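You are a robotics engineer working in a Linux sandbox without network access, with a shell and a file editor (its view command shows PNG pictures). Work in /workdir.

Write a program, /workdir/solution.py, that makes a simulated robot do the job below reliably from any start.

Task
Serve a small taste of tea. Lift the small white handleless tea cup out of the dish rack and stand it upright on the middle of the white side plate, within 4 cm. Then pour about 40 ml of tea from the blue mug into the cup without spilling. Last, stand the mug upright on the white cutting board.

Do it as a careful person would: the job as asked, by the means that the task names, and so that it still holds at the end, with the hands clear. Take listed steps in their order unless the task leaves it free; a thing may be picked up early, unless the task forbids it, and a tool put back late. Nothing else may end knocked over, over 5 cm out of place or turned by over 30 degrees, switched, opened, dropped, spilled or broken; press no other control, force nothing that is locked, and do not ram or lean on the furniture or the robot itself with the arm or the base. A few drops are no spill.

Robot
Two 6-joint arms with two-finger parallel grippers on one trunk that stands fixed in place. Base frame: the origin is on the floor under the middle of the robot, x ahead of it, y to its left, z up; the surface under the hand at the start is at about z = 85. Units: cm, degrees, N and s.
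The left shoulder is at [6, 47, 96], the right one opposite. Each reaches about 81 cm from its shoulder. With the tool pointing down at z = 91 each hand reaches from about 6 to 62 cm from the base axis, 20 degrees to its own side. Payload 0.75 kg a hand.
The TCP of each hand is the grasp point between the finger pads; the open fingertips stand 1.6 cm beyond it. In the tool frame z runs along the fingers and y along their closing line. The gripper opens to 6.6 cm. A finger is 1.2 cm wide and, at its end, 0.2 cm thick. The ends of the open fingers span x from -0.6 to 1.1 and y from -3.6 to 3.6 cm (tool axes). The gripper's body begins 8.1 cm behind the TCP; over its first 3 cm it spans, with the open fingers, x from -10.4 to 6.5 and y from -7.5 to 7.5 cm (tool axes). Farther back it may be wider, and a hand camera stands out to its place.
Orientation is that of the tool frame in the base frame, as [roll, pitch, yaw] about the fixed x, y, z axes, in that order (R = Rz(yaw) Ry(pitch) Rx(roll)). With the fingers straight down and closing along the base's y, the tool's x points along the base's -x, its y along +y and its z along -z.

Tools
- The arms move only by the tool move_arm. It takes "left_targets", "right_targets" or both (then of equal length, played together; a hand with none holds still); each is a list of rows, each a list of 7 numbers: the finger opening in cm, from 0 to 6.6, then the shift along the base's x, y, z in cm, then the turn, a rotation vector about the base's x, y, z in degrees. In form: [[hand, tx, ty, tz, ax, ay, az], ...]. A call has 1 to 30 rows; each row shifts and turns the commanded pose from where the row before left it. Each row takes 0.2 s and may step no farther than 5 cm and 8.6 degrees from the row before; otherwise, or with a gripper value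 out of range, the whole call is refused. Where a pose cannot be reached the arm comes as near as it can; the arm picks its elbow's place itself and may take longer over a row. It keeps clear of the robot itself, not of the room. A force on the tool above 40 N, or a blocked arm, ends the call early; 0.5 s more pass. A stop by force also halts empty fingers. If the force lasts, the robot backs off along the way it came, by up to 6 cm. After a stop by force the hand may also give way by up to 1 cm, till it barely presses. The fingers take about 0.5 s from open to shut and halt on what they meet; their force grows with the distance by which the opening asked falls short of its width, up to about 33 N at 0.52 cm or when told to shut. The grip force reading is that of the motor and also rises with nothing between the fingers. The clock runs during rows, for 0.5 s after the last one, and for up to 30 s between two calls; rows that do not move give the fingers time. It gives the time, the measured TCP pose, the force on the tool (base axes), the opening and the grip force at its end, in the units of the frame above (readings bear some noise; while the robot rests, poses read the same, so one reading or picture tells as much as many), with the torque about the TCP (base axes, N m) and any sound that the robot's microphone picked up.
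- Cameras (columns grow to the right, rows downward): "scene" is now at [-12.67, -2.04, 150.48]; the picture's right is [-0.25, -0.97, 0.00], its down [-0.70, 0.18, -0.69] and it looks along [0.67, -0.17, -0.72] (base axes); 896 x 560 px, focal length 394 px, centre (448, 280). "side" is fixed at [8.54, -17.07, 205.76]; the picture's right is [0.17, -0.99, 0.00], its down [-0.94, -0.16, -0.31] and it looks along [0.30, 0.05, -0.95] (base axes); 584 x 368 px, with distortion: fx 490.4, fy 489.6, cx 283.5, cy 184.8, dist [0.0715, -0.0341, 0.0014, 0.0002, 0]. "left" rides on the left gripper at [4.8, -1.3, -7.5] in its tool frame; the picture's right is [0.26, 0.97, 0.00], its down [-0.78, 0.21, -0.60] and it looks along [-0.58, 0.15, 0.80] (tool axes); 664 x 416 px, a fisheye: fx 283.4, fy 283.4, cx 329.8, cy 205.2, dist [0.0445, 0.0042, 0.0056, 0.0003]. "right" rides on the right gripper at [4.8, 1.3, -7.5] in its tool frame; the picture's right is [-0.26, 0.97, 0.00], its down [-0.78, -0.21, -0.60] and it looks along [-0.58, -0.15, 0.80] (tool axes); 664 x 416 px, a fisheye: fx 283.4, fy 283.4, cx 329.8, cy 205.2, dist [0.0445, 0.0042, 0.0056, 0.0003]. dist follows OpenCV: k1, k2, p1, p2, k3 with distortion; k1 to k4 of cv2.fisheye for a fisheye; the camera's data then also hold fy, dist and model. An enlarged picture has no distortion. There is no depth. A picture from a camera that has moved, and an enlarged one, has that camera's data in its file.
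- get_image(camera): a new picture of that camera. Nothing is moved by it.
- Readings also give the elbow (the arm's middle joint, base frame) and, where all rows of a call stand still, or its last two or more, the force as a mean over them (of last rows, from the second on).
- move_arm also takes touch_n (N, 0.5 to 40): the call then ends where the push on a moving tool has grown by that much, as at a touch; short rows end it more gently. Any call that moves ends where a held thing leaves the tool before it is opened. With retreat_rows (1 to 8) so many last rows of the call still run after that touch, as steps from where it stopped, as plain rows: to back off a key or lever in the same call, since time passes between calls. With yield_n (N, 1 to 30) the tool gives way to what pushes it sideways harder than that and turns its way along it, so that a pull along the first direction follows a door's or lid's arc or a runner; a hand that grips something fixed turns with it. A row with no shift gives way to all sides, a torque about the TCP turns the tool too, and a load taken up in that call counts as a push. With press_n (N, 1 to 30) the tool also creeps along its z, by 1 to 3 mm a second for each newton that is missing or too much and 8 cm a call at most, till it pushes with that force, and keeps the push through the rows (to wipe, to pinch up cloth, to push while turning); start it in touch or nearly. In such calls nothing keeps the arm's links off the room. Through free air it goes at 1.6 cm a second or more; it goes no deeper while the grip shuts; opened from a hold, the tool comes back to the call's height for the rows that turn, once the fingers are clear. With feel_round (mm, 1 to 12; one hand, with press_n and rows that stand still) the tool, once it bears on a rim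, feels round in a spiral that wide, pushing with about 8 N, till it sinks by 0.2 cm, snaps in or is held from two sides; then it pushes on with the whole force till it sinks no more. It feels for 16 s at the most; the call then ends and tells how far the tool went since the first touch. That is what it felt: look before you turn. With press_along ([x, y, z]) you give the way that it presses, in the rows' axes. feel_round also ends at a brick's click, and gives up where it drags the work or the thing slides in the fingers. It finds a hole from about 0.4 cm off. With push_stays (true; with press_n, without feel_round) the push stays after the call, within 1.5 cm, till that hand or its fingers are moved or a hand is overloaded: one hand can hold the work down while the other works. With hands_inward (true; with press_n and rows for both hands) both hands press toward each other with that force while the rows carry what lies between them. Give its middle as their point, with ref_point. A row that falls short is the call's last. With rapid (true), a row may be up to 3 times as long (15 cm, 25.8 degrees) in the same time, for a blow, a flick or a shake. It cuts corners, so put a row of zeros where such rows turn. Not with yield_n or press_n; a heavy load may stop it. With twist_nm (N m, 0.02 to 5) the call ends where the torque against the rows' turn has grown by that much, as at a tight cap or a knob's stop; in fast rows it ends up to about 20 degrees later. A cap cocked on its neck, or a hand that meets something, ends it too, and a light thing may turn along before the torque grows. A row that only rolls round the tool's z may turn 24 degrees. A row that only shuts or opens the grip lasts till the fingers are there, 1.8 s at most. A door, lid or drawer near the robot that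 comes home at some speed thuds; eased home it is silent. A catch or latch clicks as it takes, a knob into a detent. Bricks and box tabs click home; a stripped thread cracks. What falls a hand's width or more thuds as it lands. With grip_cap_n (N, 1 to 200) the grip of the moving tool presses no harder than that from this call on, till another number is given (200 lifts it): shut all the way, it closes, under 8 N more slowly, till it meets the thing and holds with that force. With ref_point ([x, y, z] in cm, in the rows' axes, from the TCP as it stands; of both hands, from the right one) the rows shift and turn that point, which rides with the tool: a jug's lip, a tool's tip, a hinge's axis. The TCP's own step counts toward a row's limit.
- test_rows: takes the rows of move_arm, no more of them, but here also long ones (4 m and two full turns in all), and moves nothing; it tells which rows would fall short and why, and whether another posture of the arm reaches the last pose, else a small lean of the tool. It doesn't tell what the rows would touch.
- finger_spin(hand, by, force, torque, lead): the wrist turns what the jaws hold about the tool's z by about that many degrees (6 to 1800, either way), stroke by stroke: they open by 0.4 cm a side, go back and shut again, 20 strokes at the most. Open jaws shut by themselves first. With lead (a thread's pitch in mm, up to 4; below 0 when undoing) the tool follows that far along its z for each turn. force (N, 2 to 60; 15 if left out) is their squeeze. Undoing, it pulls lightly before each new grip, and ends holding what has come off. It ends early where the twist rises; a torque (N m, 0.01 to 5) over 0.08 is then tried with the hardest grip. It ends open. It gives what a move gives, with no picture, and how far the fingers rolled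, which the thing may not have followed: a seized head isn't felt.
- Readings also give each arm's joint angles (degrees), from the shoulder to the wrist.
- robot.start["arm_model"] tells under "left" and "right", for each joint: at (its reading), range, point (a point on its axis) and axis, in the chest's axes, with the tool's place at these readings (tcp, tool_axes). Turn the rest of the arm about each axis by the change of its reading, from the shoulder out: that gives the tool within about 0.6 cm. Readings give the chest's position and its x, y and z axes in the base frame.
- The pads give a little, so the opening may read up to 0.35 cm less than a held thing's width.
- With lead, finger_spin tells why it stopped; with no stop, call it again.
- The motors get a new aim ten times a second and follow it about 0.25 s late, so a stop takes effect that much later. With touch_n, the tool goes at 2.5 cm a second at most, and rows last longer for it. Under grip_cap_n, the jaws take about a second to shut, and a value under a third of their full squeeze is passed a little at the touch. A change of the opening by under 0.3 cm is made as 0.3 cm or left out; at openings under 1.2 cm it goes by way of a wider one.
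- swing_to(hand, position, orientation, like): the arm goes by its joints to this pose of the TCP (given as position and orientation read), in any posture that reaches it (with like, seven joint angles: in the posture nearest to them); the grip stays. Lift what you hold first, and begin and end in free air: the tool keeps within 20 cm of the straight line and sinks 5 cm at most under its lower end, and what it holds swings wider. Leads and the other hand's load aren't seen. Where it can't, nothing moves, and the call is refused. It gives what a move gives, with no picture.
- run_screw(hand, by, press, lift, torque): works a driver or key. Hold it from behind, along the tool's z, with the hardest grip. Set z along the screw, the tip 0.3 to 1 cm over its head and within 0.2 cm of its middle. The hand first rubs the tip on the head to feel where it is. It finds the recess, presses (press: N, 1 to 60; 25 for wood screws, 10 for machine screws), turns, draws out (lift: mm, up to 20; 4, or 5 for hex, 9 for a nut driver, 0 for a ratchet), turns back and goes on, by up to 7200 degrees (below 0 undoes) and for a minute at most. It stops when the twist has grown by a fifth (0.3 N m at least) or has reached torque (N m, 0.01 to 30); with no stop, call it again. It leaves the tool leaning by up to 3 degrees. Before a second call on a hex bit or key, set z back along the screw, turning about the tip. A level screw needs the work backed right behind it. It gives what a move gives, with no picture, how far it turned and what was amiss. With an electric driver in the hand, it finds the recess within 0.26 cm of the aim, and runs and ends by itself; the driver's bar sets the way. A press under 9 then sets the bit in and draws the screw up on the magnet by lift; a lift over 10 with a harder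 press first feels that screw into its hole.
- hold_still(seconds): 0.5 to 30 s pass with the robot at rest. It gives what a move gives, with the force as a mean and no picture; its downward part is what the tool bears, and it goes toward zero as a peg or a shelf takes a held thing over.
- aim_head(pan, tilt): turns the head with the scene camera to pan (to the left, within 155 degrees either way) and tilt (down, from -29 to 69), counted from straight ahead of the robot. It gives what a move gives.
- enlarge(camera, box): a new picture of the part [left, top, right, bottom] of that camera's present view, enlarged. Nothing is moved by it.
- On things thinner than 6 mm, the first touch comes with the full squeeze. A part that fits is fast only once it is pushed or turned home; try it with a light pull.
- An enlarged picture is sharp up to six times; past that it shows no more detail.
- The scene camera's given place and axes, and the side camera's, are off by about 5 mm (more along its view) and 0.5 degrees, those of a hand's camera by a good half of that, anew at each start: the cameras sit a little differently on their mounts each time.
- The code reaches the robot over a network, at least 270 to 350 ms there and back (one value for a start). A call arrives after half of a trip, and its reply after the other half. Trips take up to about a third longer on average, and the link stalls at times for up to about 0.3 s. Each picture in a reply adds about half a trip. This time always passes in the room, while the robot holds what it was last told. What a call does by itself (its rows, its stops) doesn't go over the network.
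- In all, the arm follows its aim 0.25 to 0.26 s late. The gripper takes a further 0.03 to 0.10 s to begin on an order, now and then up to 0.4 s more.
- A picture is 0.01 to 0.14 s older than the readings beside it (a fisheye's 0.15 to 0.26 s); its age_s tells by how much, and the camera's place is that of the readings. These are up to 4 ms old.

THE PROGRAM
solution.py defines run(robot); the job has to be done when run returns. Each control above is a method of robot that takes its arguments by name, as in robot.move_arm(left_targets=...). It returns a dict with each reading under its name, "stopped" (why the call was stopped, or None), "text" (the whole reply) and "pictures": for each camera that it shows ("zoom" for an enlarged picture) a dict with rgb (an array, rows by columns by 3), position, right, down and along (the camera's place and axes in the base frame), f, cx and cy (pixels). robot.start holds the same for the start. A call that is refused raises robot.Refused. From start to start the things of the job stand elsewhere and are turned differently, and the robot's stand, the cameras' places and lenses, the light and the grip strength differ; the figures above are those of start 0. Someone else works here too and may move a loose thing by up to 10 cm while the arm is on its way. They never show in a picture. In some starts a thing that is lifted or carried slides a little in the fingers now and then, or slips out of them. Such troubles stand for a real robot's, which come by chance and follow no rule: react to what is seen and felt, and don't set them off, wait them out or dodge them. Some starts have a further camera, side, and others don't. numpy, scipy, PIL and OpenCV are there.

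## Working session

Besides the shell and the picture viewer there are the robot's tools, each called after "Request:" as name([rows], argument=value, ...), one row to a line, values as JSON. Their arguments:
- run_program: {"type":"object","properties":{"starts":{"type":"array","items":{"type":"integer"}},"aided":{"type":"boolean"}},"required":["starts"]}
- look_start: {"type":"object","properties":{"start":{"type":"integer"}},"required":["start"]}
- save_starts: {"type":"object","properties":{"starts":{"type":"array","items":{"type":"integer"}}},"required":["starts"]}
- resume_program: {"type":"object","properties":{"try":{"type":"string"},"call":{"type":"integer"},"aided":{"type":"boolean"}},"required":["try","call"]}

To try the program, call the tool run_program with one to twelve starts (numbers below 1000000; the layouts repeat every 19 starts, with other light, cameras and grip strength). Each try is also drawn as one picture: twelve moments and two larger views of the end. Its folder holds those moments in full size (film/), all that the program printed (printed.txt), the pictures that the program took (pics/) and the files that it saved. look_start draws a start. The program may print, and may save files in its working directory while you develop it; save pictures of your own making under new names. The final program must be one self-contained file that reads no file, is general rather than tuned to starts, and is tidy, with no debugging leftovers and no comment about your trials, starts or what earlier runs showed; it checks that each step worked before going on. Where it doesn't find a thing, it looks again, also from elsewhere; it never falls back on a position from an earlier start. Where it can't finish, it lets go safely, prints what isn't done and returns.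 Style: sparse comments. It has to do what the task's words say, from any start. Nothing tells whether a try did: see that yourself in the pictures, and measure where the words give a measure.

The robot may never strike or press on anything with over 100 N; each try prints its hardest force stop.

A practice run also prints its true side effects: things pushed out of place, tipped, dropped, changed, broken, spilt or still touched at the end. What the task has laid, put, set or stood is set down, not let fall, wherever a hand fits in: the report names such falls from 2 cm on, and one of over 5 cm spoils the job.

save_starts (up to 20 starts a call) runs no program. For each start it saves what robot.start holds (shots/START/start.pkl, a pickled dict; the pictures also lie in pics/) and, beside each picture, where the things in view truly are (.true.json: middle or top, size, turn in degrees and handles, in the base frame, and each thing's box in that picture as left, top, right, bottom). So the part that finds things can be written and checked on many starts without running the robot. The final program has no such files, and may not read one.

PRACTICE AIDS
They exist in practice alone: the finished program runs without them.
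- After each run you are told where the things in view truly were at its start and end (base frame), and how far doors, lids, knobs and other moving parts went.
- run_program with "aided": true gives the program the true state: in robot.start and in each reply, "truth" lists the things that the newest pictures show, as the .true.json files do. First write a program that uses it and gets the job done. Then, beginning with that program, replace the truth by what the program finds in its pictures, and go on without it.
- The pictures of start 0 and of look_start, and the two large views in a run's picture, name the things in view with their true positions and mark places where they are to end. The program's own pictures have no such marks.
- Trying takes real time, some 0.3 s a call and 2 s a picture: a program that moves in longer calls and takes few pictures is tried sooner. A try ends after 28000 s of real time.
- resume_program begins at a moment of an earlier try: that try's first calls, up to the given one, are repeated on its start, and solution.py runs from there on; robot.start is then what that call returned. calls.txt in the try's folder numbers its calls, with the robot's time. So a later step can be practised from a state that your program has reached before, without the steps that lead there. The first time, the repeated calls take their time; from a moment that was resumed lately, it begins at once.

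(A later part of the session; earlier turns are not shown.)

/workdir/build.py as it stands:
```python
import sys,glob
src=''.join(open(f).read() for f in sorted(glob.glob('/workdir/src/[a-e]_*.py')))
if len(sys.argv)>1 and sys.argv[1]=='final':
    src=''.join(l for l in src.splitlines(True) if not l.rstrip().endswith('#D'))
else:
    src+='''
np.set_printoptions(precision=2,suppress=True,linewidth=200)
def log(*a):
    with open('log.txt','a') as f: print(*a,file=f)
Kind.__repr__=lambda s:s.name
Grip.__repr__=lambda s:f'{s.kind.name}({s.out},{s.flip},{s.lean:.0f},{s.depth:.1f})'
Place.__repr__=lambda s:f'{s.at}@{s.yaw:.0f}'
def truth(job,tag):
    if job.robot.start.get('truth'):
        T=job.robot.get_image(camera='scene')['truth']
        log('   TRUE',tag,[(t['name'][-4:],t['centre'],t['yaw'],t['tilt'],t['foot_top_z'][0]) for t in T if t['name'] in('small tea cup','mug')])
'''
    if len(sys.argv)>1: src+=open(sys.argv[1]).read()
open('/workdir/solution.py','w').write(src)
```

```bash
cd /workdir; cat src/b_vis.py
```

```text
# ---------------------------------------------------------------- pictures

def project(pic, points):
    d = np.asarray(points, float) - pic['position']
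    x, y, z = (d @ np.asarray(pic[axis]) for axis in ('right', 'down', 'along'))
    if pic.get('model') == 'fisheye':
        r = np.hypot(x, y) + 1e-9
        t = np.arctan2(r, z)
        scale = t * np.polyval([*pic['dist'][::-1], 1], t * t) / r
    else:
        scale = 1 / z
    return np.stack([pic['cx'] + pic['f'] * x * scale, pic['cy'] + pic.get('fy', pic['f']) * y * scale], -1)


def sample(image, uv):
    flat = uv.reshape(-1, 2).astype(np.float32)
    padded = np.concatenate([flat, np.zeros((-len(flat) % 1024, 2), np.float32)]).reshape(-1, 1024, 2)
    out = cv2.remap(image, padded, None, cv2.INTER_LINEAR, borderMode=cv2.BORDER_REPLICATE)
    return out.reshape(-1, *image.shape[2:])[:len(flat)].reshape(*uv.shape[:-1], *image.shape[2:])


def whiteness(pic):
    return np.log(pic['rgb'].min(2).astype(np.float32) + 25)


def warmth(pic):
    rgb = pic['rgb'].astype(np.float32) + 25
    return np.log(rgb[..., 0] / rgb[..., 2])


def blueness(pic):
    r, g, b = np.moveaxis(pic['rgb'].astype(np.float32) + 12, 2, 0)
    return np.clip((np.log(b / r) - 0.45) / 0.3, 0, 1) * np.clip(np.log(b / g) / 0.2, 0, 1)


def slopes(image, sigma):
    """Gradient, scaled so that a step gives its own height."""
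    smooth = cv2.GaussianBlur(image, (0, 0), sigma)
    return np.dstack([cv2.Sobel(smooth, cv2.CV_32F, *order) for order in ((1, 0), (0, 1))]) * sigma * 2.5 / 8


def edge_parts(slope, normal):
    """The fall in brightness along the normal, and the slope across it."""
    gx, gy, nx, ny = slope[..., 0], slope[..., 1], normal[..., 0], normal[..., 1]
    return -(gx * nx + gy * ny), np.abs(gx * ny - gy * nx)


def edge_score(slope, normal, full):
    fall, cross = edge_parts(slope, normal)
    return np.clip((fall - 1.5 * cross) / full, 0, 1)


def search_outline(pic, centre, span, shapes, step, blur, full):
    """Slide level outlines (points, normals) about centre; gives the best score, place and shape index."""
    pad = int(max(np.abs(points).max() for points, _ in shapes) / step) + 2
    nx, ny = (int(s / step) for s in span)
    plane = centre + grid(np.arange(-nx - pad, nx + pad + 1) * step, np.arange(-ny - pad, ny + pad + 1) * step, 0)
    slope = slopes(sample(whiteness(pic), project(pic, plane)), blur / step)[..., ::-1]
    found = []
    for index, (points, normals) in enumerate(shapes):
        total = 0
        for (i, j), normal in zip(np.round(points[:, :2] / step).astype(int) + pad, normals.astype(np.float32)):
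            total = total + edge_score(slope[i:i + 2 * nx + 1, j:j + 2 * ny + 1], normal, full)
        i, j = np.unravel_index(total.argmax(), total.shape)
        found.append((total[i, j] / len(points), plane[i + pad, j + pad], index))
    return max(found, key=lambda f: f[0])


def circles(edges):
    out = heading(np.arange(0, 360, 9.0))
    return np.vstack([r * out for r, _ in edges]), np.vstack([sign * out for _, sign in edges])


def find_plate(pic):
    score, at, _ = search_outline(pic, np.array([42, 0, COUNTER + PLATE_RIM]), (18, 50),
                                  [circles([(PLATE_RADIUS, 1)])], 0.25, 0.4, 0.5)
    return score, Place(at)


def find_board(pic):
    along = np.linspace(-0.8, 0.8, 9)
    points = [[s, t, 0] for s in (-1, 1) for t in along[::2]] + [[t, s, 0] for s in (-1, 1) for t in along]
    points, normals = np.array(points) * [*BOARD_HALF, 0], np.trunc(points)
    yaws = np.arange(0, 180, 5.0)
    shapes = [(points @ rot_z(yaw).T, normals @ rot_z(yaw).T) for yaw in yaws]
    score, at, index = search_outline(pic, np.array([42, -10, COUNTER + BOARD_THICK]), (18, 55),
                                      shapes, 0.5, 0.6, 0.8)
    return score, Place(at, yaws[index])


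def find_rack(pic):
    """The rack's front: two pale legs and a rail over the dark counter. Gives the middle between its feet."""
    leg = RACK_HALF - 1.3
    legs = [[0, s * leg, z] for s in (-1, 1) for z in (0.8, 2.5, 4.5)]
    rail = [[0, y, z] for y in np.linspace(-16, 16, 3) for z in (8.6, 10.2)]
    beside = [[0, s * leg + d, z] for s in (-1, 1) for d in (-2.8, 2.8) for z in (0.8, 2.5)]
    under = [[0, y, 6.6] for y in np.linspace(-16, 16, 5)] + [[0, s * leg, -1.2] for s in (-1, 1)]
    bright = cv2.GaussianBlur(whiteness(pic), (0, 0), 1.5)
    places = grid(np.arange(42, 62, 0.25), np.arange(-20, 20, 0.25), COUNTER).reshape(-1, 3)
    pale, dark = (sample(bright, project(pic, places[:, None] + part)) for part in (legs + rail, beside + under))
    usual = np.median(pale, 1, keepdims=True)
    score = np.minimum(pale, usual).mean(1) - np.minimum(dark, usual).mean(1)
    return score.max(), Place(places[score.argmax()])


def find_mug(pic):
    """A blue wall under a mouth that is not blue."""
    places = grid(np.arange(25, 58, 0.5), np.arange(-62, 45, 0.5), COUNTER + MUG.height).reshape(-1, 3)
    facing = np.degrees(np.arctan2(*(pic['position'] - places)[:, 1::-1].T))
    side = places[:, None] + 3.7 * heading(facing[:, None] + np.linspace(-70, 70, 5))
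    wall = np.concatenate([side - UP * drop for drop in (1.2, 4.5, 8)], 1)
    mouth = places[:, None] + 3.2 * heading(np.arange(0, 360, 45.0))
    blue = cv2.GaussianBlur(blueness(pic), (0, 0), 1.5)
    score = sample(blue, project(pic, wall)).mean(1) - sample(blue, project(pic, mouth)).mean(1)
    return score.max(), Place(places[score.argmax()])


def find_handle(pic, rim):
    """The yaw at which a handle best explains the blue outside the mug's body."""
    body = np.zeros(pic['rgb'].shape[:2], np.uint8)
    ends = np.vstack([ring(rim - UP * drop, UP, MUG.radius + 0.15, 48) for drop in (0, MUG.height)])
    cv2.fillConvexPoly(body, cv2.convexHull(project(pic, ends).astype(np.int32)), 1)
    gain = (blueness(pic) - 0.4) * (1 - body)
    width = int(1.1 * pic['f'] / norm(rim - pic['position']))

    def score(yaw):
        line = project(pic, rim + HANDLE @ rot_z(yaw).T).astype(np.int32)
        return gain[cv2.polylines(np.zeros_like(body), [line], False, 1, width) > 0].sum()
    return max(np.arange(-180, 180, 4.0), key=score)


def outline(pic, centre, normal, radius, count):
    uv = project(pic, ring(centre, normal, radius, count))
    tangent = np.roll(uv, -1, 0) - np.roll(uv, 1, 0)
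    out = np.c_[tangent[:, 1], -tangent[:, 0]]
    out /= norm(out, axis=1, keepdims=True) + 1e-9
    return uv, out * np.sign(np.sum(out * (uv - uv.mean(0))))


def fit_rim(pic, image, centre, normal, edges, span, depth, tilt, full=0.08):
    """Fit a rim's circles; span, depth and tilt say how far it may be off across the view, along it and in angle.

    Gives its centre, its normal and the share of it that lies on edges in the picture.
    """
    view, distance = unit(centre - pic['position']), norm(centre - pic['position'])
    sideways = np.array(across(view))
    pixels = (project(pic, centre + 0.1 * sideways) - project(pic, centre)) * 10
    per_cm = norm(pixels[0])

    steps = np.arange(-span, span + 1e-6, 0.12)
    shifts = grid(steps, steps, 0).reshape(-1, 3)[:, :2]
    shifts = shifts[norm(shifts, axis=1) <= span]
    slope = slopes(image, max(1.0, 0.09 * per_cm))
    layers = int(depth / distance / 0.03)
    starts = []
    for farther in np.arange(-layers, layers + 1) * 0.03:
        middle, score = centre + view * distance * farther, 0
        for radius, sign in edges:
            uv, out = outline(pic, middle, normal, radius, 48)
            score = score + edge_score(sample(slope, uv + (shifts @ pixels)[:, None]), sign * out, full).mean(1)
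        starts.append((score.max(), middle + shifts[score.argmax()] @ sideways * (1 + farther)))
    x = np.r_[max(starts, key=lambda s: s[0])[1], 0, 0]

    leans = np.array(across(normal))

    def pose(x):
        return x[:3], unit(normal + np.radians(x[3:]) @ leans)

    def misses(x):
        return np.concatenate([((project(pic, ring(*pose(x), r, 120)) - uv) * out).sum(1) for r, uv, out in marks])

    def residuals(x):
        e = misses(x) / max(0.7, 0.2 * reach * per_cm)
        return np.r_[np.sqrt(weights * np.log1p(e * e)) * np.sign(e), 2 * x[3:] / tilt,
                     2 * (x[:3] - centre) @ view / depth]

    slope = slopes(image, max(1.0, 0.035 * per_cm))
    for reach in (0.3, 0.2, 0.12, 0.08):
        s = np.linspace(-1, 1, 25) * max(2.0, reach * per_cm)
        marks, weights = [], np.zeros(0)
        for radius, sign in edges:
            uv, out = outline(pic, *pose(x), radius, 120)
            fall, cross = edge_parts(sample(slope, uv[:, None] + s[:, None] * out[:, None]), sign * out[:, None])
            inner = fall[:, 1:-1]
            peak = (inner >= fall[:, 2:]) & (inner >= fall[:, :-2]) & (inner > 1.5 * cross[:, 1:-1])
            merit = peak * np.minimum(inner / full, 2) * np.exp(-0.7 * (s[1:-1] / s[-1]) ** 2)
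            k = merit.argmax(1) + 1
            lo, mid, hi = (fall[np.arange(120), k + d] for d in (-1, 0, 1))
            offset = s[k] + (s[1] - s[0]) * np.clip(0.5 * (lo - hi) / np.minimum(lo - 2 * mid + hi, -1e-9), -0.5, 0.5)
            inside = ((uv > 2) & (uv < np.array(image.shape[::-1]) - 3)).all(1)
            marks.append((radius, uv + offset[:, None] * out, out))
            weights = np.r_[weights, np.minimum(merit.max(1), 1) * (merit.max(1) > 0.25) * inside]
        x = least_squares(residuals, x, method='lm', max_nfev=60).x
    return *pose(x), float(np.mean((weights > 0) * (np.abs(misses(x)) < max(1.0, 0.04 * per_cm))))


def fit_vessel(pic, kind, centre, normal, span, depth, tilt):
    image, full = (warmth(pic) + whiteness(pic) / 2, 0.3) if kind is MUG else (whiteness(pic), 0.08)
    return fit_rim(pic, image, centre, normal, kind.edges, span, depth, tilt, full)


def read_tea(pic, kind, rim):
    """Millilitres in a standing vessel from where its far wall turns brown, and whether that line is in sight.

    Without the line it gives the most that could lie hidden.
    """
    step, eye = 0.03, pic['position']
    depths = np.arange(1.0, kind.depth, step)
    wall = rim + kind.inner * heading(bearing(rim - eye) + np.linspace(-25, 25, 41)) - depths[:, None, None] * UP
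    through = eye + (wall - eye) * (rim[2] - eye[2]) / (wall[..., 2:] - eye[2])
    visible = apart(through, rim) < kind.inner - 0.12
    colours = sample(pic['rgb'].astype(np.float32), project(pic, wall))
    red, _, blue = np.log([np.median(c[v], 0) + 5 for c, v in zip(colours, visible) if v.sum() >= 8]).T

    def shifted(profile, cm):
        return profile[np.clip(np.arange(len(profile)) + round(cm / step), 0, len(profile) - 1)]
    brown = red - blue
    above = np.median([shifted(brown, -cm) for cm in np.arange(0.25, 0.9, 0.06)], 0)
    bare = np.maximum(above, np.median(brown[:len(brown) * 2 // 3]))
    darker = shifted(blue, -0.4) - shifted(blue, -0.05)
    tea = (brown - bare > 0.1) & (shifted(brown, 0.3) - bare > 0.18) & (darker > 0.2)
    depth = depths[tea.argmax()] - 0.1 if tea.any() else depths[len(brown) - 1] - 0.3
    return np.pi * kind.inner ** 2 * (kind.depth - depth), bool(tea.any())


# ---------------------------------------------------------------- pouring

READY_TILT, SWING_ROWS, HOLD_ROWS = 60.0, 7, 2


def lip_height(tilt):
    """Above the middle of the cup's rim, so that the mug's wall clears that rim."""
    return 1.5 + CUP.radius / np.tan(np.radians(tilt))


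def dose_tilts(start, peak, per_row=1):
    """One brisk tip and return: a slow trickle would cling to the mug's wall."""
    u = np.arange(1, SWING_ROWS * per_row + 1) / (SWING_ROWS * per_row)
    rise = u - np.sin(2 * np.pi * u) / (2 * np.pi)
    return start + (peak - start) * np.r_[rise, np.ones(HOLD_ROWS * per_row), 1 - rise]


def dose_volume(tea, peak):
    """Millilitres that one dose takes from a mug with this much tea, as flow over a weir."""
    r, heads, left = MUG.inner, np.linspace(0, 2.5, 26), tea
    stations = (np.arange(24) + 0.5) * MUG.depth / 24
    for tilt in np.radians(79 + 1.2 * (dose_tilts(READY_TILT, peak, 4) - 79)):
        wet = np.clip((heads[:, None] + stations * np.cos(tilt)) / np.sin(tilt), 0, 2 * r)
        held = (r * r * np.arccos(1 - wet / r) - (r - wet) * np.sqrt(wet * (2 * r - wet))).mean(1) * MUG.depth
        left -= 0.05 * 104 * np.interp(left, held, heads) ** 2.25
    return tea - left


def dose_peak(tea, amount):
    most = 90.0
    if dose_volume(tea, most) <= amount:
        return most
    if dose_volume(tea, READY_TILT) >= amount:
        return READY_TILT
    return brentq(lambda peak: dose_volume(tea, peak) - amount, READY_TILT, most, xtol=0.02)
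```

```bash
cd /workdir; python3 build.py; python3 -c "import solution"; ls runs | tail -3
```

```text
027_start122
027_start125
027_start127
```

Request:
run_program(starts=[127,102,107,12,125,131,132,133], aided=true)

```text
start 127: the program ran to its end; ended at 393 s after 240 calls; force stops 0; side effects: none; picture: runs/028_start127/film.png
truly, at the start (base frame, cm): small tea cup middle [58.0, -2.8, 93.2], turned -90.0 degrees; side plate top [38.9, 18.8, 85.6], turned -81.0 degrees; mug middle [36.0, -6.5, 89.7], turned 142.0 degrees; board top [38.4, -33.8, 86.1], turned 175.0 degrees; beaded rice bowl middle [62.1, -11.3, 123.6], turned -60.0 degrees; plastic board middle [38.4, -33.8, 85.5], turned 175.0 degrees; dish rack middle [63.0, 0.8, 106.0], turned -90.0 degrees; beaded rice bowl middle [60.3, -12.8, 92.8], turned -90.0 degrees; side plate middle [38.9, 18.8, 86.0], turned -81.0 degrees; cream soup bowl middle [60.2, 6.5, 97.8], turned -90.0 degrees; cream soup bowl middle [60.2, 6.4, 96.4], turned -90.0 degrees
truly, at the end (base frame, cm): small tea cup middle [38.5, 19.3, 89.1], turned -27.0 degrees; side plate top [38.9, 18.8, 85.6], turned -81.0 degrees; mug middle [37.8, -36.9, 90.8], turned -104.0 degrees; board top [38.4, -33.8, 86.1], turned 175.0 degrees; plastic board middle [38.4, -33.8, 85.5], turned 175.0 degrees; side plate middle [38.9, 18.8, 86.0], turned -81.0 degrees; scrubbing brush middle [63.0, -52.7, 89.2], turned -90.0 degrees
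truly, parts that move: rice cooker heat dial turns from 210 (shut) to 0 (open) degrees: 210 at the start, 210 to 210 on the way, 210 at the end; left store cupboard door turns from 0 (shut) to 108 (open) degrees: 0 at the start, 0 to 0 on the way, 0 at the end
Setback: the right arm stopped in row 1 (right hand): the held thing left the tool; the commanded pose is now the measured one
Setback: the cup is not in the hand
Done: about 39 ml in the cup.

start 102: the program ran to its end; ended at 374 s after 223 calls; force stops 0; side effects: none; picture: runs/028_start102/film.png
truly, at the start (base frame, cm): small tea cup middle [58.0, -2.8, 93.2], turned -90.0 degrees; side plate top [37.8, 17.5, 85.6], turned -85.0 degrees; mug middle [42.9, -14.4, 89.7], turned 36.0 degrees; board top [40.8, -34.4, 86.1], turned -175.0 degrees; beaded rice bowl middle [62.1, -11.3, 123.6], turned -60.0 degrees; dish rack middle [63.0, 0.7, 106.0], turned -90.0 degrees; plastic board middle [40.8, -34.4, 85.5], turned -175.0 degrees; beaded rice bowl middle [60.3, -12.8, 92.8], turned -90.0 degrees; side plate middle [37.8, 17.5, 86.0], turned -85.0 degrees; cream soup bowl middle [60.2, 6.5, 97.8], turned -90.0 degrees; cream soup bowl middle [60.2, 6.4, 96.4], turned -90.0 degrees
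truly, at the end (base frame, cm): small tea cup middle [37.7, 17.7, 89.1], turned -23.0 degrees; side plate top [37.8, 17.5, 85.6], turned -84.0 degrees; mug middle [40.5, -34.0, 90.8], turned 89.0 degrees; board top [40.8, -34.4, 86.1], turned -175.0 degrees; plastic board middle [40.8, -34.4, 85.5], turned -175.0 degrees; side plate middle [37.8, 17.5, 86.0], turned -84.0 degrees; scrubbing brush middle [63.0, -52.7, 89.2], turned -90.0 degrees
truly, parts that move: rice cooker heat dial turns from 210 (shut) to 0 (open) degrees: 210 at the start, 210 to 210 on the way, 210 at the end; left store cupboard door turns from 0 (shut) to 108 (open) degrees: 0 at the start, 0 to 0 on the way, 0 at the end
Done: about 38 ml in the cup.

start 107: the program ran to its end; ended at 357 s after 218 calls; force stops 0; side effects: none; picture: runs/028_start107/film.png
truly, at the start (base frame, cm): small tea cup middle [58.0, -2.8, 93.2], turned -90.0 degrees; side plate top [40.4, 10.7, 85.6], turned -89.0 degrees; mug middle [36.5, -7.6, 89.7], turned 73.0 degrees; board top [36.0, -38.7, 86.1], turned 101.0 degrees; beaded rice bowl middle [62.1, -11.3, 123.6], turned -60.0 degrees; plastic board middle [36.0, -38.7, 85.5], turned 101.0 degrees; beaded rice bowl middle [60.3, -12.8, 92.8], turned -90.0 degrees; dish rack middle [63.0, 0.7, 106.0], turned -90.0 degrees
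truly, at the end (base frame, cm): small tea cup middle [39.9, 9.7, 89.1], turned -51.0 degrees; side plate top [40.4, 10.7, 85.6], turned -89.0 degrees; mug middle [37.3, -38.7, 90.8], turned -26.0 degrees; board top [36.0, -38.7, 86.1], turned 101.0 degrees; plastic board middle [36.0, -38.7, 85.5], turned 101.0 degrees; scrubbing brush middle [63.0, -52.7, 89.2], turned -90.0 degrees
truly, parts that move: rice cooker heat dial turns from 210 (shut) to 0 (open) degrees: 210 at the start, 210 to 210 on the way, 210 at the end
Setback: the mug has slid in the fingers
Done: about 38 ml in the cup.

start 12: the program ran to its end; ended at 336 s after 196 calls; force stops 0; side effects: none; picture: runs/028_start12/film.png
truly, at the start (base frame, cm): small tea cup middle [58.0, -2.8, 93.2], turned -90.0 degrees; side plate top [40.4, 10.7, 85.6], turned -89.0 degrees; mug middle [36.5, -7.6, 89.7], turned 73.0 degrees; board top [36.0, -38.7, 86.1], turned 101.0 degrees; beaded rice bowl middle [62.1, -11.3, 123.6], turned -60.0 degrees; plastic board middle [36.0, -38.7, 85.5], turned 101.0 degrees; dish rack middle [63.0, 0.7, 106.0], turned -90.0 degrees; beaded rice bowl middle [60.3, -12.8, 92.8], turned -90.0 degrees; cream soup bowl middle [60.2, 6.5, 97.8], turned -90.0 degrees; side plate middle [40.4, 10.7, 86.0], turned -89.0 degrees; cream soup bowl middle [60.2, 6.4, 96.4], turned -90.0 degrees
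truly, at the end (base frame, cm): small tea cup middle [39.0, 10.2, 89.1], turned -22.0 degrees; side plate top [40.4, 10.7, 85.6], turned -89.0 degrees; mug middle [35.4, -38.1, 90.8], turned 113.0 degrees; board top [36.0, -38.7, 86.1], turned 101.0 degrees; plastic board middle [36.0, -38.7, 85.5], turned 101.0 degrees; scrubbing brush middle [63.0, -52.7, 89.2], turned -90.0 degrees
truly, parts that move: rice cooker heat dial turns from 210 (shut) to 0 (open) degrees: 210 at the start, 210 to 210 on the way, 210 at the end
Done: about 40 ml in the cup.

start 125: the program ran to its end; ended at 341 s after 212 calls; force stops 0; side effects: none; picture: runs/028_start125/film.png
truly, at the start (base frame, cm): small tea cup middle [58.0, -2.8, 93.2], turned -90.0 degrees; side plate top [37.2, 24.9, 85.6], turned 154.0 degrees; mug middle [34.2, 2.6, 89.7], turned 149.0 degrees; board top [34.7, -33.7, 86.1], turned 86.0 degrees; beaded rice bowl middle [62.1, -11.3, 123.6], turned -60.0 degrees; side plate middle [37.2, 24.9, 86.0], turned 154.0 degrees; dish rack middle [63.0, 0.8, 106.0], turned -90.0 degrees; plastic board middle [34.7, -33.7, 85.5], turned 86.0 degrees; beaded rice bowl middle [60.3, -12.8, 92.8], turned -90.0 degrees; cream soup bowl middle [60.2, 6.5, 97.8], turned -90.0 degrees; cream soup bowl middle [60.2, 6.4, 96.4], turned -90.0 degrees; cream soup bowl middle [60.2, 6.5, 95.1], turned -90.0 degrees
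truly, at the end (base frame, cm): small tea cup middle [36.4, 24.6, 89.1], turned -40.0 degrees; side plate top [37.2, 24.9, 85.6], turned 154.0 degrees; mug middle [36.3, -36.7, 90.8], turned -98.0 degrees; board top [34.7, -33.7, 86.1], turned 86.0 degrees; plastic board middle [34.7, -33.7, 85.5], turned 86.0 degrees; side plate middle [37.2, 24.9, 86.0], turned 154.0 degrees
truly, parts that move: rice cooker heat dial turns from 210 (shut) to 0 (open) degrees: 210 at the start, 210 to 210 on the way, 210 at the end; left store cupboard door turns from 0 (shut) to 108 (open) degrees: 0 at the start, 0 to 0 on the way, 0 at the end
Done: about 38 ml in the cup.

start 131: the program ran to its end; ended at 396 s after 235 calls; force stops 0; side effects: none; picture: runs/028_start131/film.png
truly, at the start (base frame, cm): small tea cup middle [58.0, -2.8, 93.2], turned -90.0 degrees; side plate top [39.0, 25.2, 85.6], turned 172.0 degrees; mug middle [39.5, -11.9, 89.7], turned 60.0 degrees; board top [40.1, -36.5, 86.1], turned -18.0 degrees; beaded rice bowl middle [62.1, -11.3, 123.6], turned -60.0 degrees; side plate middle [39.0, 25.2, 86.0], turned 172.0 degrees; dish rack middle [63.0, 0.7, 106.0], turned -90.0 degrees; plastic board middle [40.1, -36.5, 85.5], turned -18.0 degrees; beaded rice bowl middle [60.3, -12.8, 92.8], turned -90.0 degrees
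truly, at the end (base frame, cm): small tea cup middle [38.4, 26.1, 89.1], turned -25.0 degrees; side plate top [39.0, 25.2, 85.6], turned 172.0 degrees; mug middle [40.9, -35.1, 90.8], turned 96.0 degrees; board top [40.1, -36.5, 86.1], turned -18.0 degrees; plastic board middle [40.1, -36.5, 85.5], turned -18.0 degrees; side plate middle [39.0, 25.2, 86.0], turned 172.0 degrees
truly, parts that move: rice cooker heat dial turns from 210 (shut) to 0 (open) degrees: 210 at the start, 210 to 210 on the way, 210 at the end; left store cupboard door turns from 0 (shut) to 108 (open) degrees: 0 at the start, 0 to 0 on the way, 0 at the end
Done: about 37 ml in the cup.

start 132: the program ran to its end; ended at 320 s after 189 calls; force stops 0; side effects: none; picture: runs/028_start132/film.png
truly, at the start (base frame, cm): small tea cup middle [58.0, -2.8, 93.2], turned -90.0 degrees; side plate top [38.0, 14.0, 85.6], turned -168.0 degrees; mug middle [41.7, -6.7, 89.7], turned 56.0 degrees; board top [43.5, -39.4, 86.1], turned 76.0 degrees; beaded rice bowl middle [62.1, -11.3, 123.6], turned -60.0 degrees; plastic board middle [43.5, -39.4, 85.5], turned 76.0 degrees; beaded rice bowl middle [60.3, -12.8, 92.8], turned -90.0 degrees; dish rack middle [63.0, 0.8, 106.0], turned -90.0 degrees
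truly, at the end (base frame, cm): small tea cup middle [37.4, 13.5, 89.1], turned -30.0 degrees; side plate top [38.0, 14.0, 85.6], turned -168.0 degrees; mug middle [44.8, -40.6, 90.8], turned -22.0 degrees; board top [43.5, -39.4, 86.1], turned 76.0 degrees; plastic board middle [43.5, -39.4, 85.5], turned 76.0 degrees; scrubbing brush middle [63.0, -52.7, 89.2], turned -90.0 degrees
truly, parts that move: rice cooker heat dial turns from 210 (shut) to 0 (open) degrees: 210 at the start, 210 to 210 on the way, 210 at the end
Done: about 42 ml in the cup.

start 133: the program ran to its end; ended at 298 s after 183 calls; force stops 0; side effects: none; picture: runs/028_start133/film.png
truly, at the start (base frame, cm): small tea cup middle [58.0, -7.8, 93.2], turned -90.0 degrees; side plate top [35.0, 9.1, 85.6], turned 176.0 degrees; mug middle [32.2, -12.5, 89.7], turned 132.0 degrees; board top [38.1, -39.7, 86.1], turned -94.0 degrees; beaded rice bowl middle [62.1, -16.3, 123.6], turned -60.0 degrees; plastic board middle [38.1, -39.7, 85.5], turned -94.0 degrees; dish rack middle [63.0, -4.2, 106.0], turned -90.0 degrees; beaded rice bowl middle [60.3, -17.8, 92.8], turned -90.0 degrees; cream soup bowl middle [60.2, 1.5, 97.8], turned -90.0 degrees; side plate middle [35.0, 9.1, 86.0], turned 176.0 degrees; cream soup bowl middle [60.2, 1.4, 96.4], turned -90.0 degrees
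truly, at the end (base frame, cm): small tea cup middle [34.6, 8.4, 89.1], turned -47.0 degrees; side plate top [35.0, 9.1, 85.6], turned 176.0 degrees; mug middle [37.6, -37.7, 90.8], turned 120.0 degrees; plastic board middle [38.1, -39.7, 85.5], turned -94.0 degrees
truly, parts that move: rice cooker heat dial turns from 210 (shut) to 0 (open) degrees: 210 at the start, 210 to 210 on the way, 210 at the end
Done: about 37 ml in the cup.
```

```bash
cd /workdir/runs; for s in 127 107; do echo "== $s"; grep -E "DOSE|SETBACK|STOP|held|TRUE|touched|STEP|examine cup|cup search" 028_start$s/log.txt | cut -c1-220; done
```

```text
== 127
   cup search 0.79 [57.95 -2.8  96.7 ]
   examine cup [57.95 -2.8  96.7 ] [57.5  -2.8  97.06] 0.97
STEP the cup on the middle of the plate
STOP stopped in row 1 (right hand): the held thing left the tool; the commanded pose is now the measured one [ 55.82  -2.14 103.8 ] 57.3
SETBACK the right arm stopped in row 1 (right hand): the held thing left the tool; the commanded pose is now the measured one
SETBACK in let_go the cup is not in the hand
   examine cup [57.98 -2.82 96.7 ] [56.75 -1.81 96.93] 0.96
STEP the cup on the middle of the plate
   TRUE lifted [(' cup', [57.3, -2.4, 100.8], -65.0, 14, 96.6), ('mug', [36.0, -6.5, 89.7], 142.0, 0, 85.0)]
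   TRUE drawn [(' cup', [46.4, -2.2, 102.7], -65.0, 13, 98.6), ('mug', [36.0, -6.5, 89.7], 142.0, 0, 85.0)]
   TRUE over [(' cup', [29.9, 3.3, 93.3], -50.0, 5, 89.5), ('mug', [36.0, -6.5, 89.7], 142.0, 0, 85.0)]
   touched [-0.03  0.19  0.35]
   examine cup [29.69  4.   92.  ] [29.14  3.75 92.47] 0.96
STEP the cup on the middle of the plate
   held [ 0.08 -0.36 -0.07] [ -0.26   0.13 -57.3 ] [0.57, 0.46, 0.26] 0.27 depth 1.77
   held [-0.01 -0.17  0.45] [ -2.76  -3.28 -57.14] [0.51, 0.53, 0.28] 0.25 depth 1.32
   TRUE over [(' cup', [38.8, 18.9, 93.9], -26.0, 4, 90.2), ('mug', [36.0, -6.5, 89.7], 142.0, 0, 85.0)]
   touched [ 0.18 -0.07 -0.49]
   examine cup [38.5  19.25 92.6 ] [37.98 19.56 93.05] 0.76
STEP the tea in the cup
   held [ 0.53  0.13 -0.19] [ -4.55  -0.08 -57.12] [0.57, 0.41, 0.17] 0.38 depth 1.89
   held [ 0.51  0.16 -0.03] [ -4.03  -0.25 -57.16] [0.44, 0.3, 0.23] 0.38 depth 1.92
   TRUE over [(' cup', [38.5, 19.3, 89.1], -27.0, 0, 85.6), ('mug', [28.7, -0.8, 94.5], -155.0, 3, 89.4)]
   touched [ 0.16 -0.05  0.05]
   examine cup [38.37 19.72 92.6 ] [37.98 19.56 93.05] 0.75
STEP the tea in the cup
   held [ 0.28 -0.37 -0.  ] [  2.14  -1.37 -57.24] [0.44, 0.48, 0.19] 0.38 depth 2.2
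   examine cup [38.38 19.72 92.6 ] [38.25 19.7  92.73] 0.62
   held [-0.03 -0.32  0.19] [  0.48   1.61 -57.28] [0.46, 0.45, 0.27] 0.36 depth 2.02
   examine cup [38.36 19.74 92.6 ] [38.27 19.7  92.7 ] 0.42
   held [-0.04 -0.32  0.03] [ -0.2    1.24 -57.29] [0.44, 0.44, 0.28] 0.36 depth 1.99
   examine cup [38.36 19.74 92.6 ] [38.26 19.7  92.72] 0.5
   held [-0.04 -0.36  0.03] [ -0.32   1.29 -57.28] [0.46, 0.44, 0.32] 0.36 depth 1.96
   examine cup [38.36 19.74 92.6 ] [38.29 19.71 92.69] 0.45
DOSE tea 67.3 wanted 24.8 peak 79.1 tilt 58.2 poured 30.3 total 30.3 lag -1.2
   examine cup [38.36 19.74 92.6 ] [38.23 19.68 92.75] 0.47
   held [-0.02 -0.36  0.02] [ -0.19   1.29 -57.29] [0.47, 0.44, 0.29] 0.36 depth 1.94
   examine cup [38.36 19.74 92.6 ] [38.22 19.69 92.77] 0.49
DOSE tea 37.1 wanted 8.7 peak 79.9 tilt 58.1 poured 9.6 total 39.9 lag -1.7
   held [ 0.03 -0.32  0.1 ] [ -1.5    0.17 -57.28] [0.41, 0.4, 0.33] 0.36 depth 1.85
   held [ 0.04 -0.26 -0.01] [ -1.65   0.38 -57.28] [0.42, 0.45, 0.16] 0.36 depth 1.86
   TRUE over [(' cup', [38.5, 19.3, 89.1], -27.0, 0, 85.6), ('mug', [30.7, 1.8, 94.5], -42.0, 2, 89.5)]
   touched [ 0.15 -0.02 -0.  ]
   examine cup [38.36 19.75 92.6 ] [37.97 19.57 93.06] 0.75
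STEP the mug on the board
   held [ 0.79  0.29 -0.14] [  3.27   1.76 -57.18] [0.52, 0.52, 0.2] 0.4 depth 1.84
   held [0.78 0.22 0.02] [  2.78   2.42 -57.18] [0.47, 0.44, 0.28] 0.4 depth 1.83
   TRUE over [(' cup', [38.5, 19.3, 89.1], -27.0, 0, 85.6), ('mug', [37.5, -37.2, 95.2], -105.0, 2, 90.3)]
   touched [ 0.15  0.08 -0.08]
   examine cup [38.38 19.73 92.6 ] [37.99 19.57 93.04] 0.75
== 107
   cup search 0.66 [56.05 -3.15 96.7 ]
   examine cup [56.05 -3.15 96.7 ] [57.25 -3.23 95.73] 0.93
STEP the cup on the middle of the plate
   TRUE lifted [(' cup', [57.5, -3.3, 100.9], -81.0, 9, 96.8), ('mug', [36.5, -7.6, 89.7], 73.0, 0, 85.0)]
   TRUE drawn [(' cup', [46.0, -2.9, 101.6], -81.0, 5, 97.8), ('mug', [36.5, -7.6, 89.7], 73.0, 0, 85.0)]
   TRUE over [(' cup', [39.8, 10.8, 93.5], -61.0, 5, 89.7), ('mug', [36.5, -7.6, 89.7], 73.0, 0, 85.0)]
   touched [ 0.06 -0.01  0.91]
   examine cup [37.7  10.25 92.6 ] [38.68  9.33 92.44] 0.7
STEP the tea in the cup
   held [0.18 0.16 2.02] [ -2.16   2.85 -57.19] [0.45, 0.64, 0.42] 0.36 depth -0.32
   touched [ 0.19 -0.05  0.01]
SETBACK the mug has slid in the fingers
   examine cup [38.54  9.3  92.6 ] [39.31  9.42 91.74] 0.8
STEP the tea in the cup
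   held [0.07 0.12 0.25] [ -0.72   0.44 -57.29] [0.65, 0.63, 0.42] 0.37 depth 1.45
   held [ 0.01  0.16 -0.06] [  0.3    0.65 -57.3 ] [0.57, 0.56, 0.15] 0.37 depth 1.51
   TRUE over [(' cup', [39.9, 9.7, 89.1], -51.0, 0, 85.6), ('mug', [32.2, -3.7, 94.2], 11.0, 3, 89.1)]
   touched [ 0.24 -0.07  0.05]
   examine cup [38.55  9.27 92.6 ] [39.3   9.42 91.75] 0.8
STEP the tea in the cup
   held [ 0.16 -0.19 -0.09] [ -2.68   2.46 -57.18] [0.48, 0.44, 0.15] 0.51 depth 2.29
   examine cup [38.55  9.27 92.6 ] [39.07  9.38 92.01] 0.68
   held [ 0.07 -0.04 -0.11] [ -2.4    1.57 -57.23] [0.47, 0.47, 0.22] 0.51 depth 2.4
   examine cup [38.55  9.28 92.6 ] [38.95  9.3  92.17] 0.6
   held [ 0.21 -0.02  0.26] [ -1.92   0.84 -57.26] [0.5, 0.5, 0.25] 0.49 depth 2.15
   examine cup [38.57  9.22 92.6 ] [38.86  9.26 92.3 ] 0.5
   held [0.19 0.01 0.01] [ -1.96   0.56 -57.26] [0.52, 0.49, 0.23] 0.49 depth 2.13
   examine cup [38.59  9.21 92.6 ] [38.92  9.29 92.22] 0.49
DOSE tea 60.4 wanted 24.8 peak 80.4 tilt 63.0 poured 26.6 total 26.6 lag -0.4
   examine cup [38.58  9.23 92.6 ] [38.86  9.28 92.28] 0.5
   held [ 0.19 -0.07 -0.02] [ -2.24   0.78 -57.25] [0.53, 0.47, 0.25] 0.49 depth 2.15
   examine cup [38.58  9.22 92.6 ] [38.86  9.28 92.29] 0.49
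DOSE tea 33.8 wanted 12.1 peak 82.3 tilt 63.0 poured 11.8 total 38.4 lag -0.6
   held [ 0.18 -0.04  0.06] [ -2.42   1.51 -57.23] [0.48, 0.26, 0.2] 0.51 depth 2.09
   held [ 0.13 -0.23  0.28] [ -3.17   2.28 -57.17] [0.42, 0.41, 0.3] 0.49 depth 1.81
   TRUE over [(' cup', [39.9, 9.7, 89.1], -51.0, 0, 85.6), ('mug', [31.9, -2.4, 93.7], 1.0, 4, 88.6)]
   touched [-0.04 -0.09 -0.11]
   examine cup [38.59  9.22 92.6 ] [39.31  9.42 91.74] 0.82
STEP the mug on the board
   held [-0.1   0.11 -0.13] [ -1.72  -0.63 -57.27] [0.54, 0.35, 0.22] 0.39 depth 1.83
   held [-0.05  0.11  0.02] [ -1.67  -0.67 -57.27] [0.52, 0.38, 0.2] 0.39 depth 1.8
   TRUE over [(' cup', [39.9, 9.7, 89.1], -51.0, 0, 85.6), ('mug', [37.4, -38.9, 96.2], -27.0, 1, 91.4)]
   touched [0.13 0.05 0.26]
   examine cup [38.55  9.27 92.6 ] [39.3   9.42 91.75] 0.8
```

View /workdir/runs/028_start127/film.png

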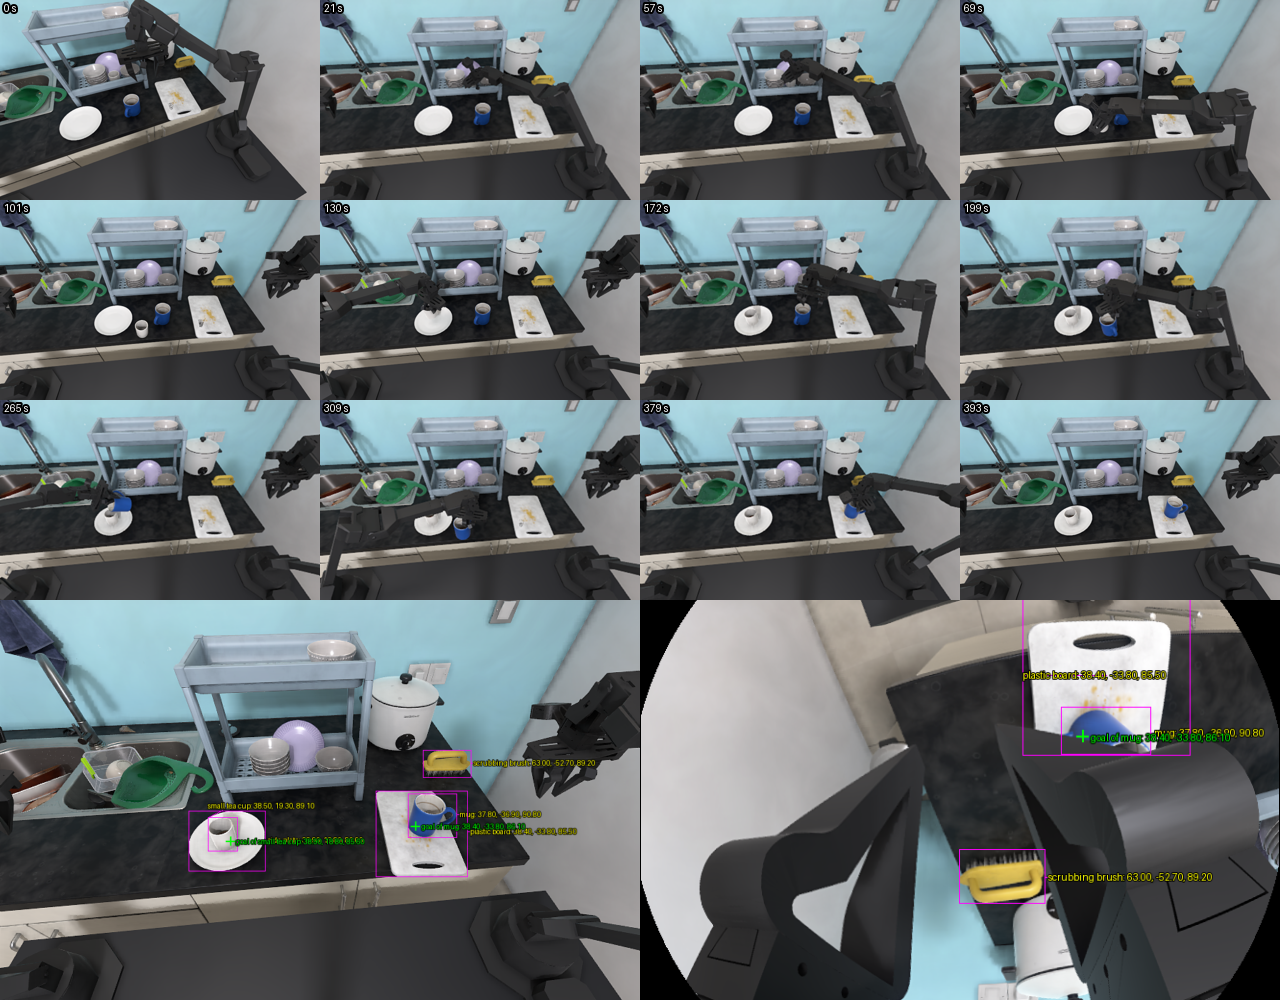

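```bash
cd /workdir/runs; sed -n 1,40p 028_start127/log.txt | cut -c1-220; sed -n 1,32p 028_start127/calls.txt | cut -c1-160; cat 028_start127/printed.txt; ls 028_start127
```

```text
left at [ 24.86  48.39 111.78] miss [0.14 0.11 0.22] corr 0 q [  4 -31 107   0 104   4] gap 6.59 t 1.5
right at [ 24.89 -48.28 112.06] miss [ 0.11 -0.22 -0.06] corr 0 q [ -4 -31 107   0 104  -4] gap 6.59 t 5.4
   plate 1.0 [38.5  19.25 87.  ]@0
   board 0.86 [ 37.5 -34.   86.1]@175
   rack 0.88 [51.25  0.   85.  ]@0
   examine mug [37.  -7.5 94.5] [36.48 -7.44 95.26] 0.76
   mug [37.15 -7.53 94.5 ]@140 tea 68.5 True
   cup search 0.79 [57.95 -2.8  96.7 ]
   examine cup [57.95 -2.8  96.7 ] [57.5  -2.8  97.06] 0.97
STEP the cup on the middle of the plate
right at [ 55.14  -5.73 100.73] miss [-0.14  0.24  0.47] corr 0 q [40 32 63  3 43 -4] gap 6.59 t 14.7
   sight cup [-0.21 -0.57  0.14] [ 1.37 -1.7  57.26] 0.69
   offset [-0.11 -0.69  0.14]
right at [56.   -2.37 99.44] miss [-0.17 -0.07 -0.1 ] corr 0 q [42 39 53  0 46  0] gap 2.9 t 17.3
right at [57.04 -1.41 96.33] miss [-0.32 -0.23 -0.79] corr 0 q [42 43 52  0 41  0] gap 2.88 t 20.8
   gap 0.9 [0.27 0.35 0.54]
STOP stopped in row 1 (right hand): the held thing left the tool; the commanded pose is now the measured one [ 55.82  -2.14 103.8 ] 57.3
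SETBACK the right arm stopped in row 1 (right hand): the held thing left the tool; the commanded pose is now the measured one
SETBACK in let_go the cup is not in the hand
right at [ 45.84  -2.06 101.77] miss [-0.02 -0.08  0.53] corr 0 q [50 22 79 -9 35 13] gap 0.0 t 31.6
right at [ 24.81 -48.8  112.46] miss [ 0.19  0.3  -0.46] corr 0 q [ -5 -31 106   0 104  -5] gap 0.0 t 35.6
   plate 1.0 [38.5  19.25 87.  ]@0
   board 0.86 [ 37.5 -34.   86.1]@175
   rack 0.88 [51.25  0.   85.  ]@0
   examine mug [37.  -7.5 94.5] [36.49 -7.45 95.25] 0.84
   mug [37.15 -7.54 94.5 ]@140 tea 68.5 True
   examine cup [57.98 -2.82 96.7 ] [56.75 -1.81 96.93] 0.96
STEP the cup on the middle of the plate
right at [ 54.12  -5.01 101.17] miss [-0.16 -0.17  0.17] corr 0 q [41 31 64  1 43 -2] gap 6.57 t 44.1
   sight cup [-0.17 -0.53  0.12] [ 1.12 -1.83 57.26] 0.8
   offset [-0.09 -0.66  0.09]
right at [54.95 -1.56 99.31] miss [-0.02  0.14 -0.02] corr 0 q [43 39 54 -1 45  2] gap 2.88 t 46.6
right at [55.97 -0.53 96.91] miss [-0.15 -0.08 -1.42] corr 0 q [43 43 51 -1 43  2] gap 2.88 t 51.5
   gap 0.67 [-0.04  0.33  1.06]
right at [ 54.94  -1.17 104.  ] miss [-0.07  0.08  0.16] corr 2 q [43 38 49 -1 49  2] gap 0.4 t 59.0
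   TRUE lifted [(' cup', [57.3, -2.4, 100.8], -65.0, 14, 96.6), ('mug', [36.0, -6.5, 89.7], 142.0, 0, 85.0)]
right at [ 44.09  -0.83 105.76] miss [ 0.12 -0.05 -0.14] corr 0 q [ 53  22  70 -11  47  15] gap 0.4 t 63.8
   TRUE drawn [(' cup', [46.4, -2.2, 102.7], -65.0, 13, 98.6), ('mug', [36.0, -6.5, 89.7], 142.0, 0, 85.0)]
carry cup(132,1,28,0.6) 21.9 [29.69  4.   92.  ]@15
right at [27.6   4.8  96.47] miss [-0.01  0.16 -0.27] corr 0 q [69 24 79 -8 50 16] gap 0.4 t 68.4
1 1.5 s move_arm
2 5.4 s move_arm
3 6.9 s aim_head
4 7.2 s get_image
5 7.8 s enlarge
6 8.5 s enlarge
7 9.0 s enlarge
8 14.7 s move_arm
9 15.1 s get_image
10 17.3 s move_arm
11 19.6 s move_arm
12 20.8 s move_arm
13 22.4 s move_arm
14 25.5 s move_arm
15 26.7 s move_arm
16 27.9 s move_arm
17 31.6 s move_arm
18 35.6 s move_arm
19 36.9 s aim_head
20 37.2 s get_image
21 37.9 s enlarge
22 38.4 s enlarge
23 44.1 s move_arm
24 44.5 s get_image
25 46.6 s move_arm
26 48.8 s move_arm
27 50.1 s move_arm
28 51.5 s move_arm
29 53.5 s move_arm
30 56.6 s move_arm
31 57.8 s move_arm
32 59.0 s move_arm
Setback: the right arm stopped in row 1 (right hand): the held thing left the tool; the commanded pose is now the measured one
Setback: the cup is not in the hand
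Done: about 39 ml in the cup.
calls.txt
film
film.png
log.txt
pics
printed.txt
solution.py
```

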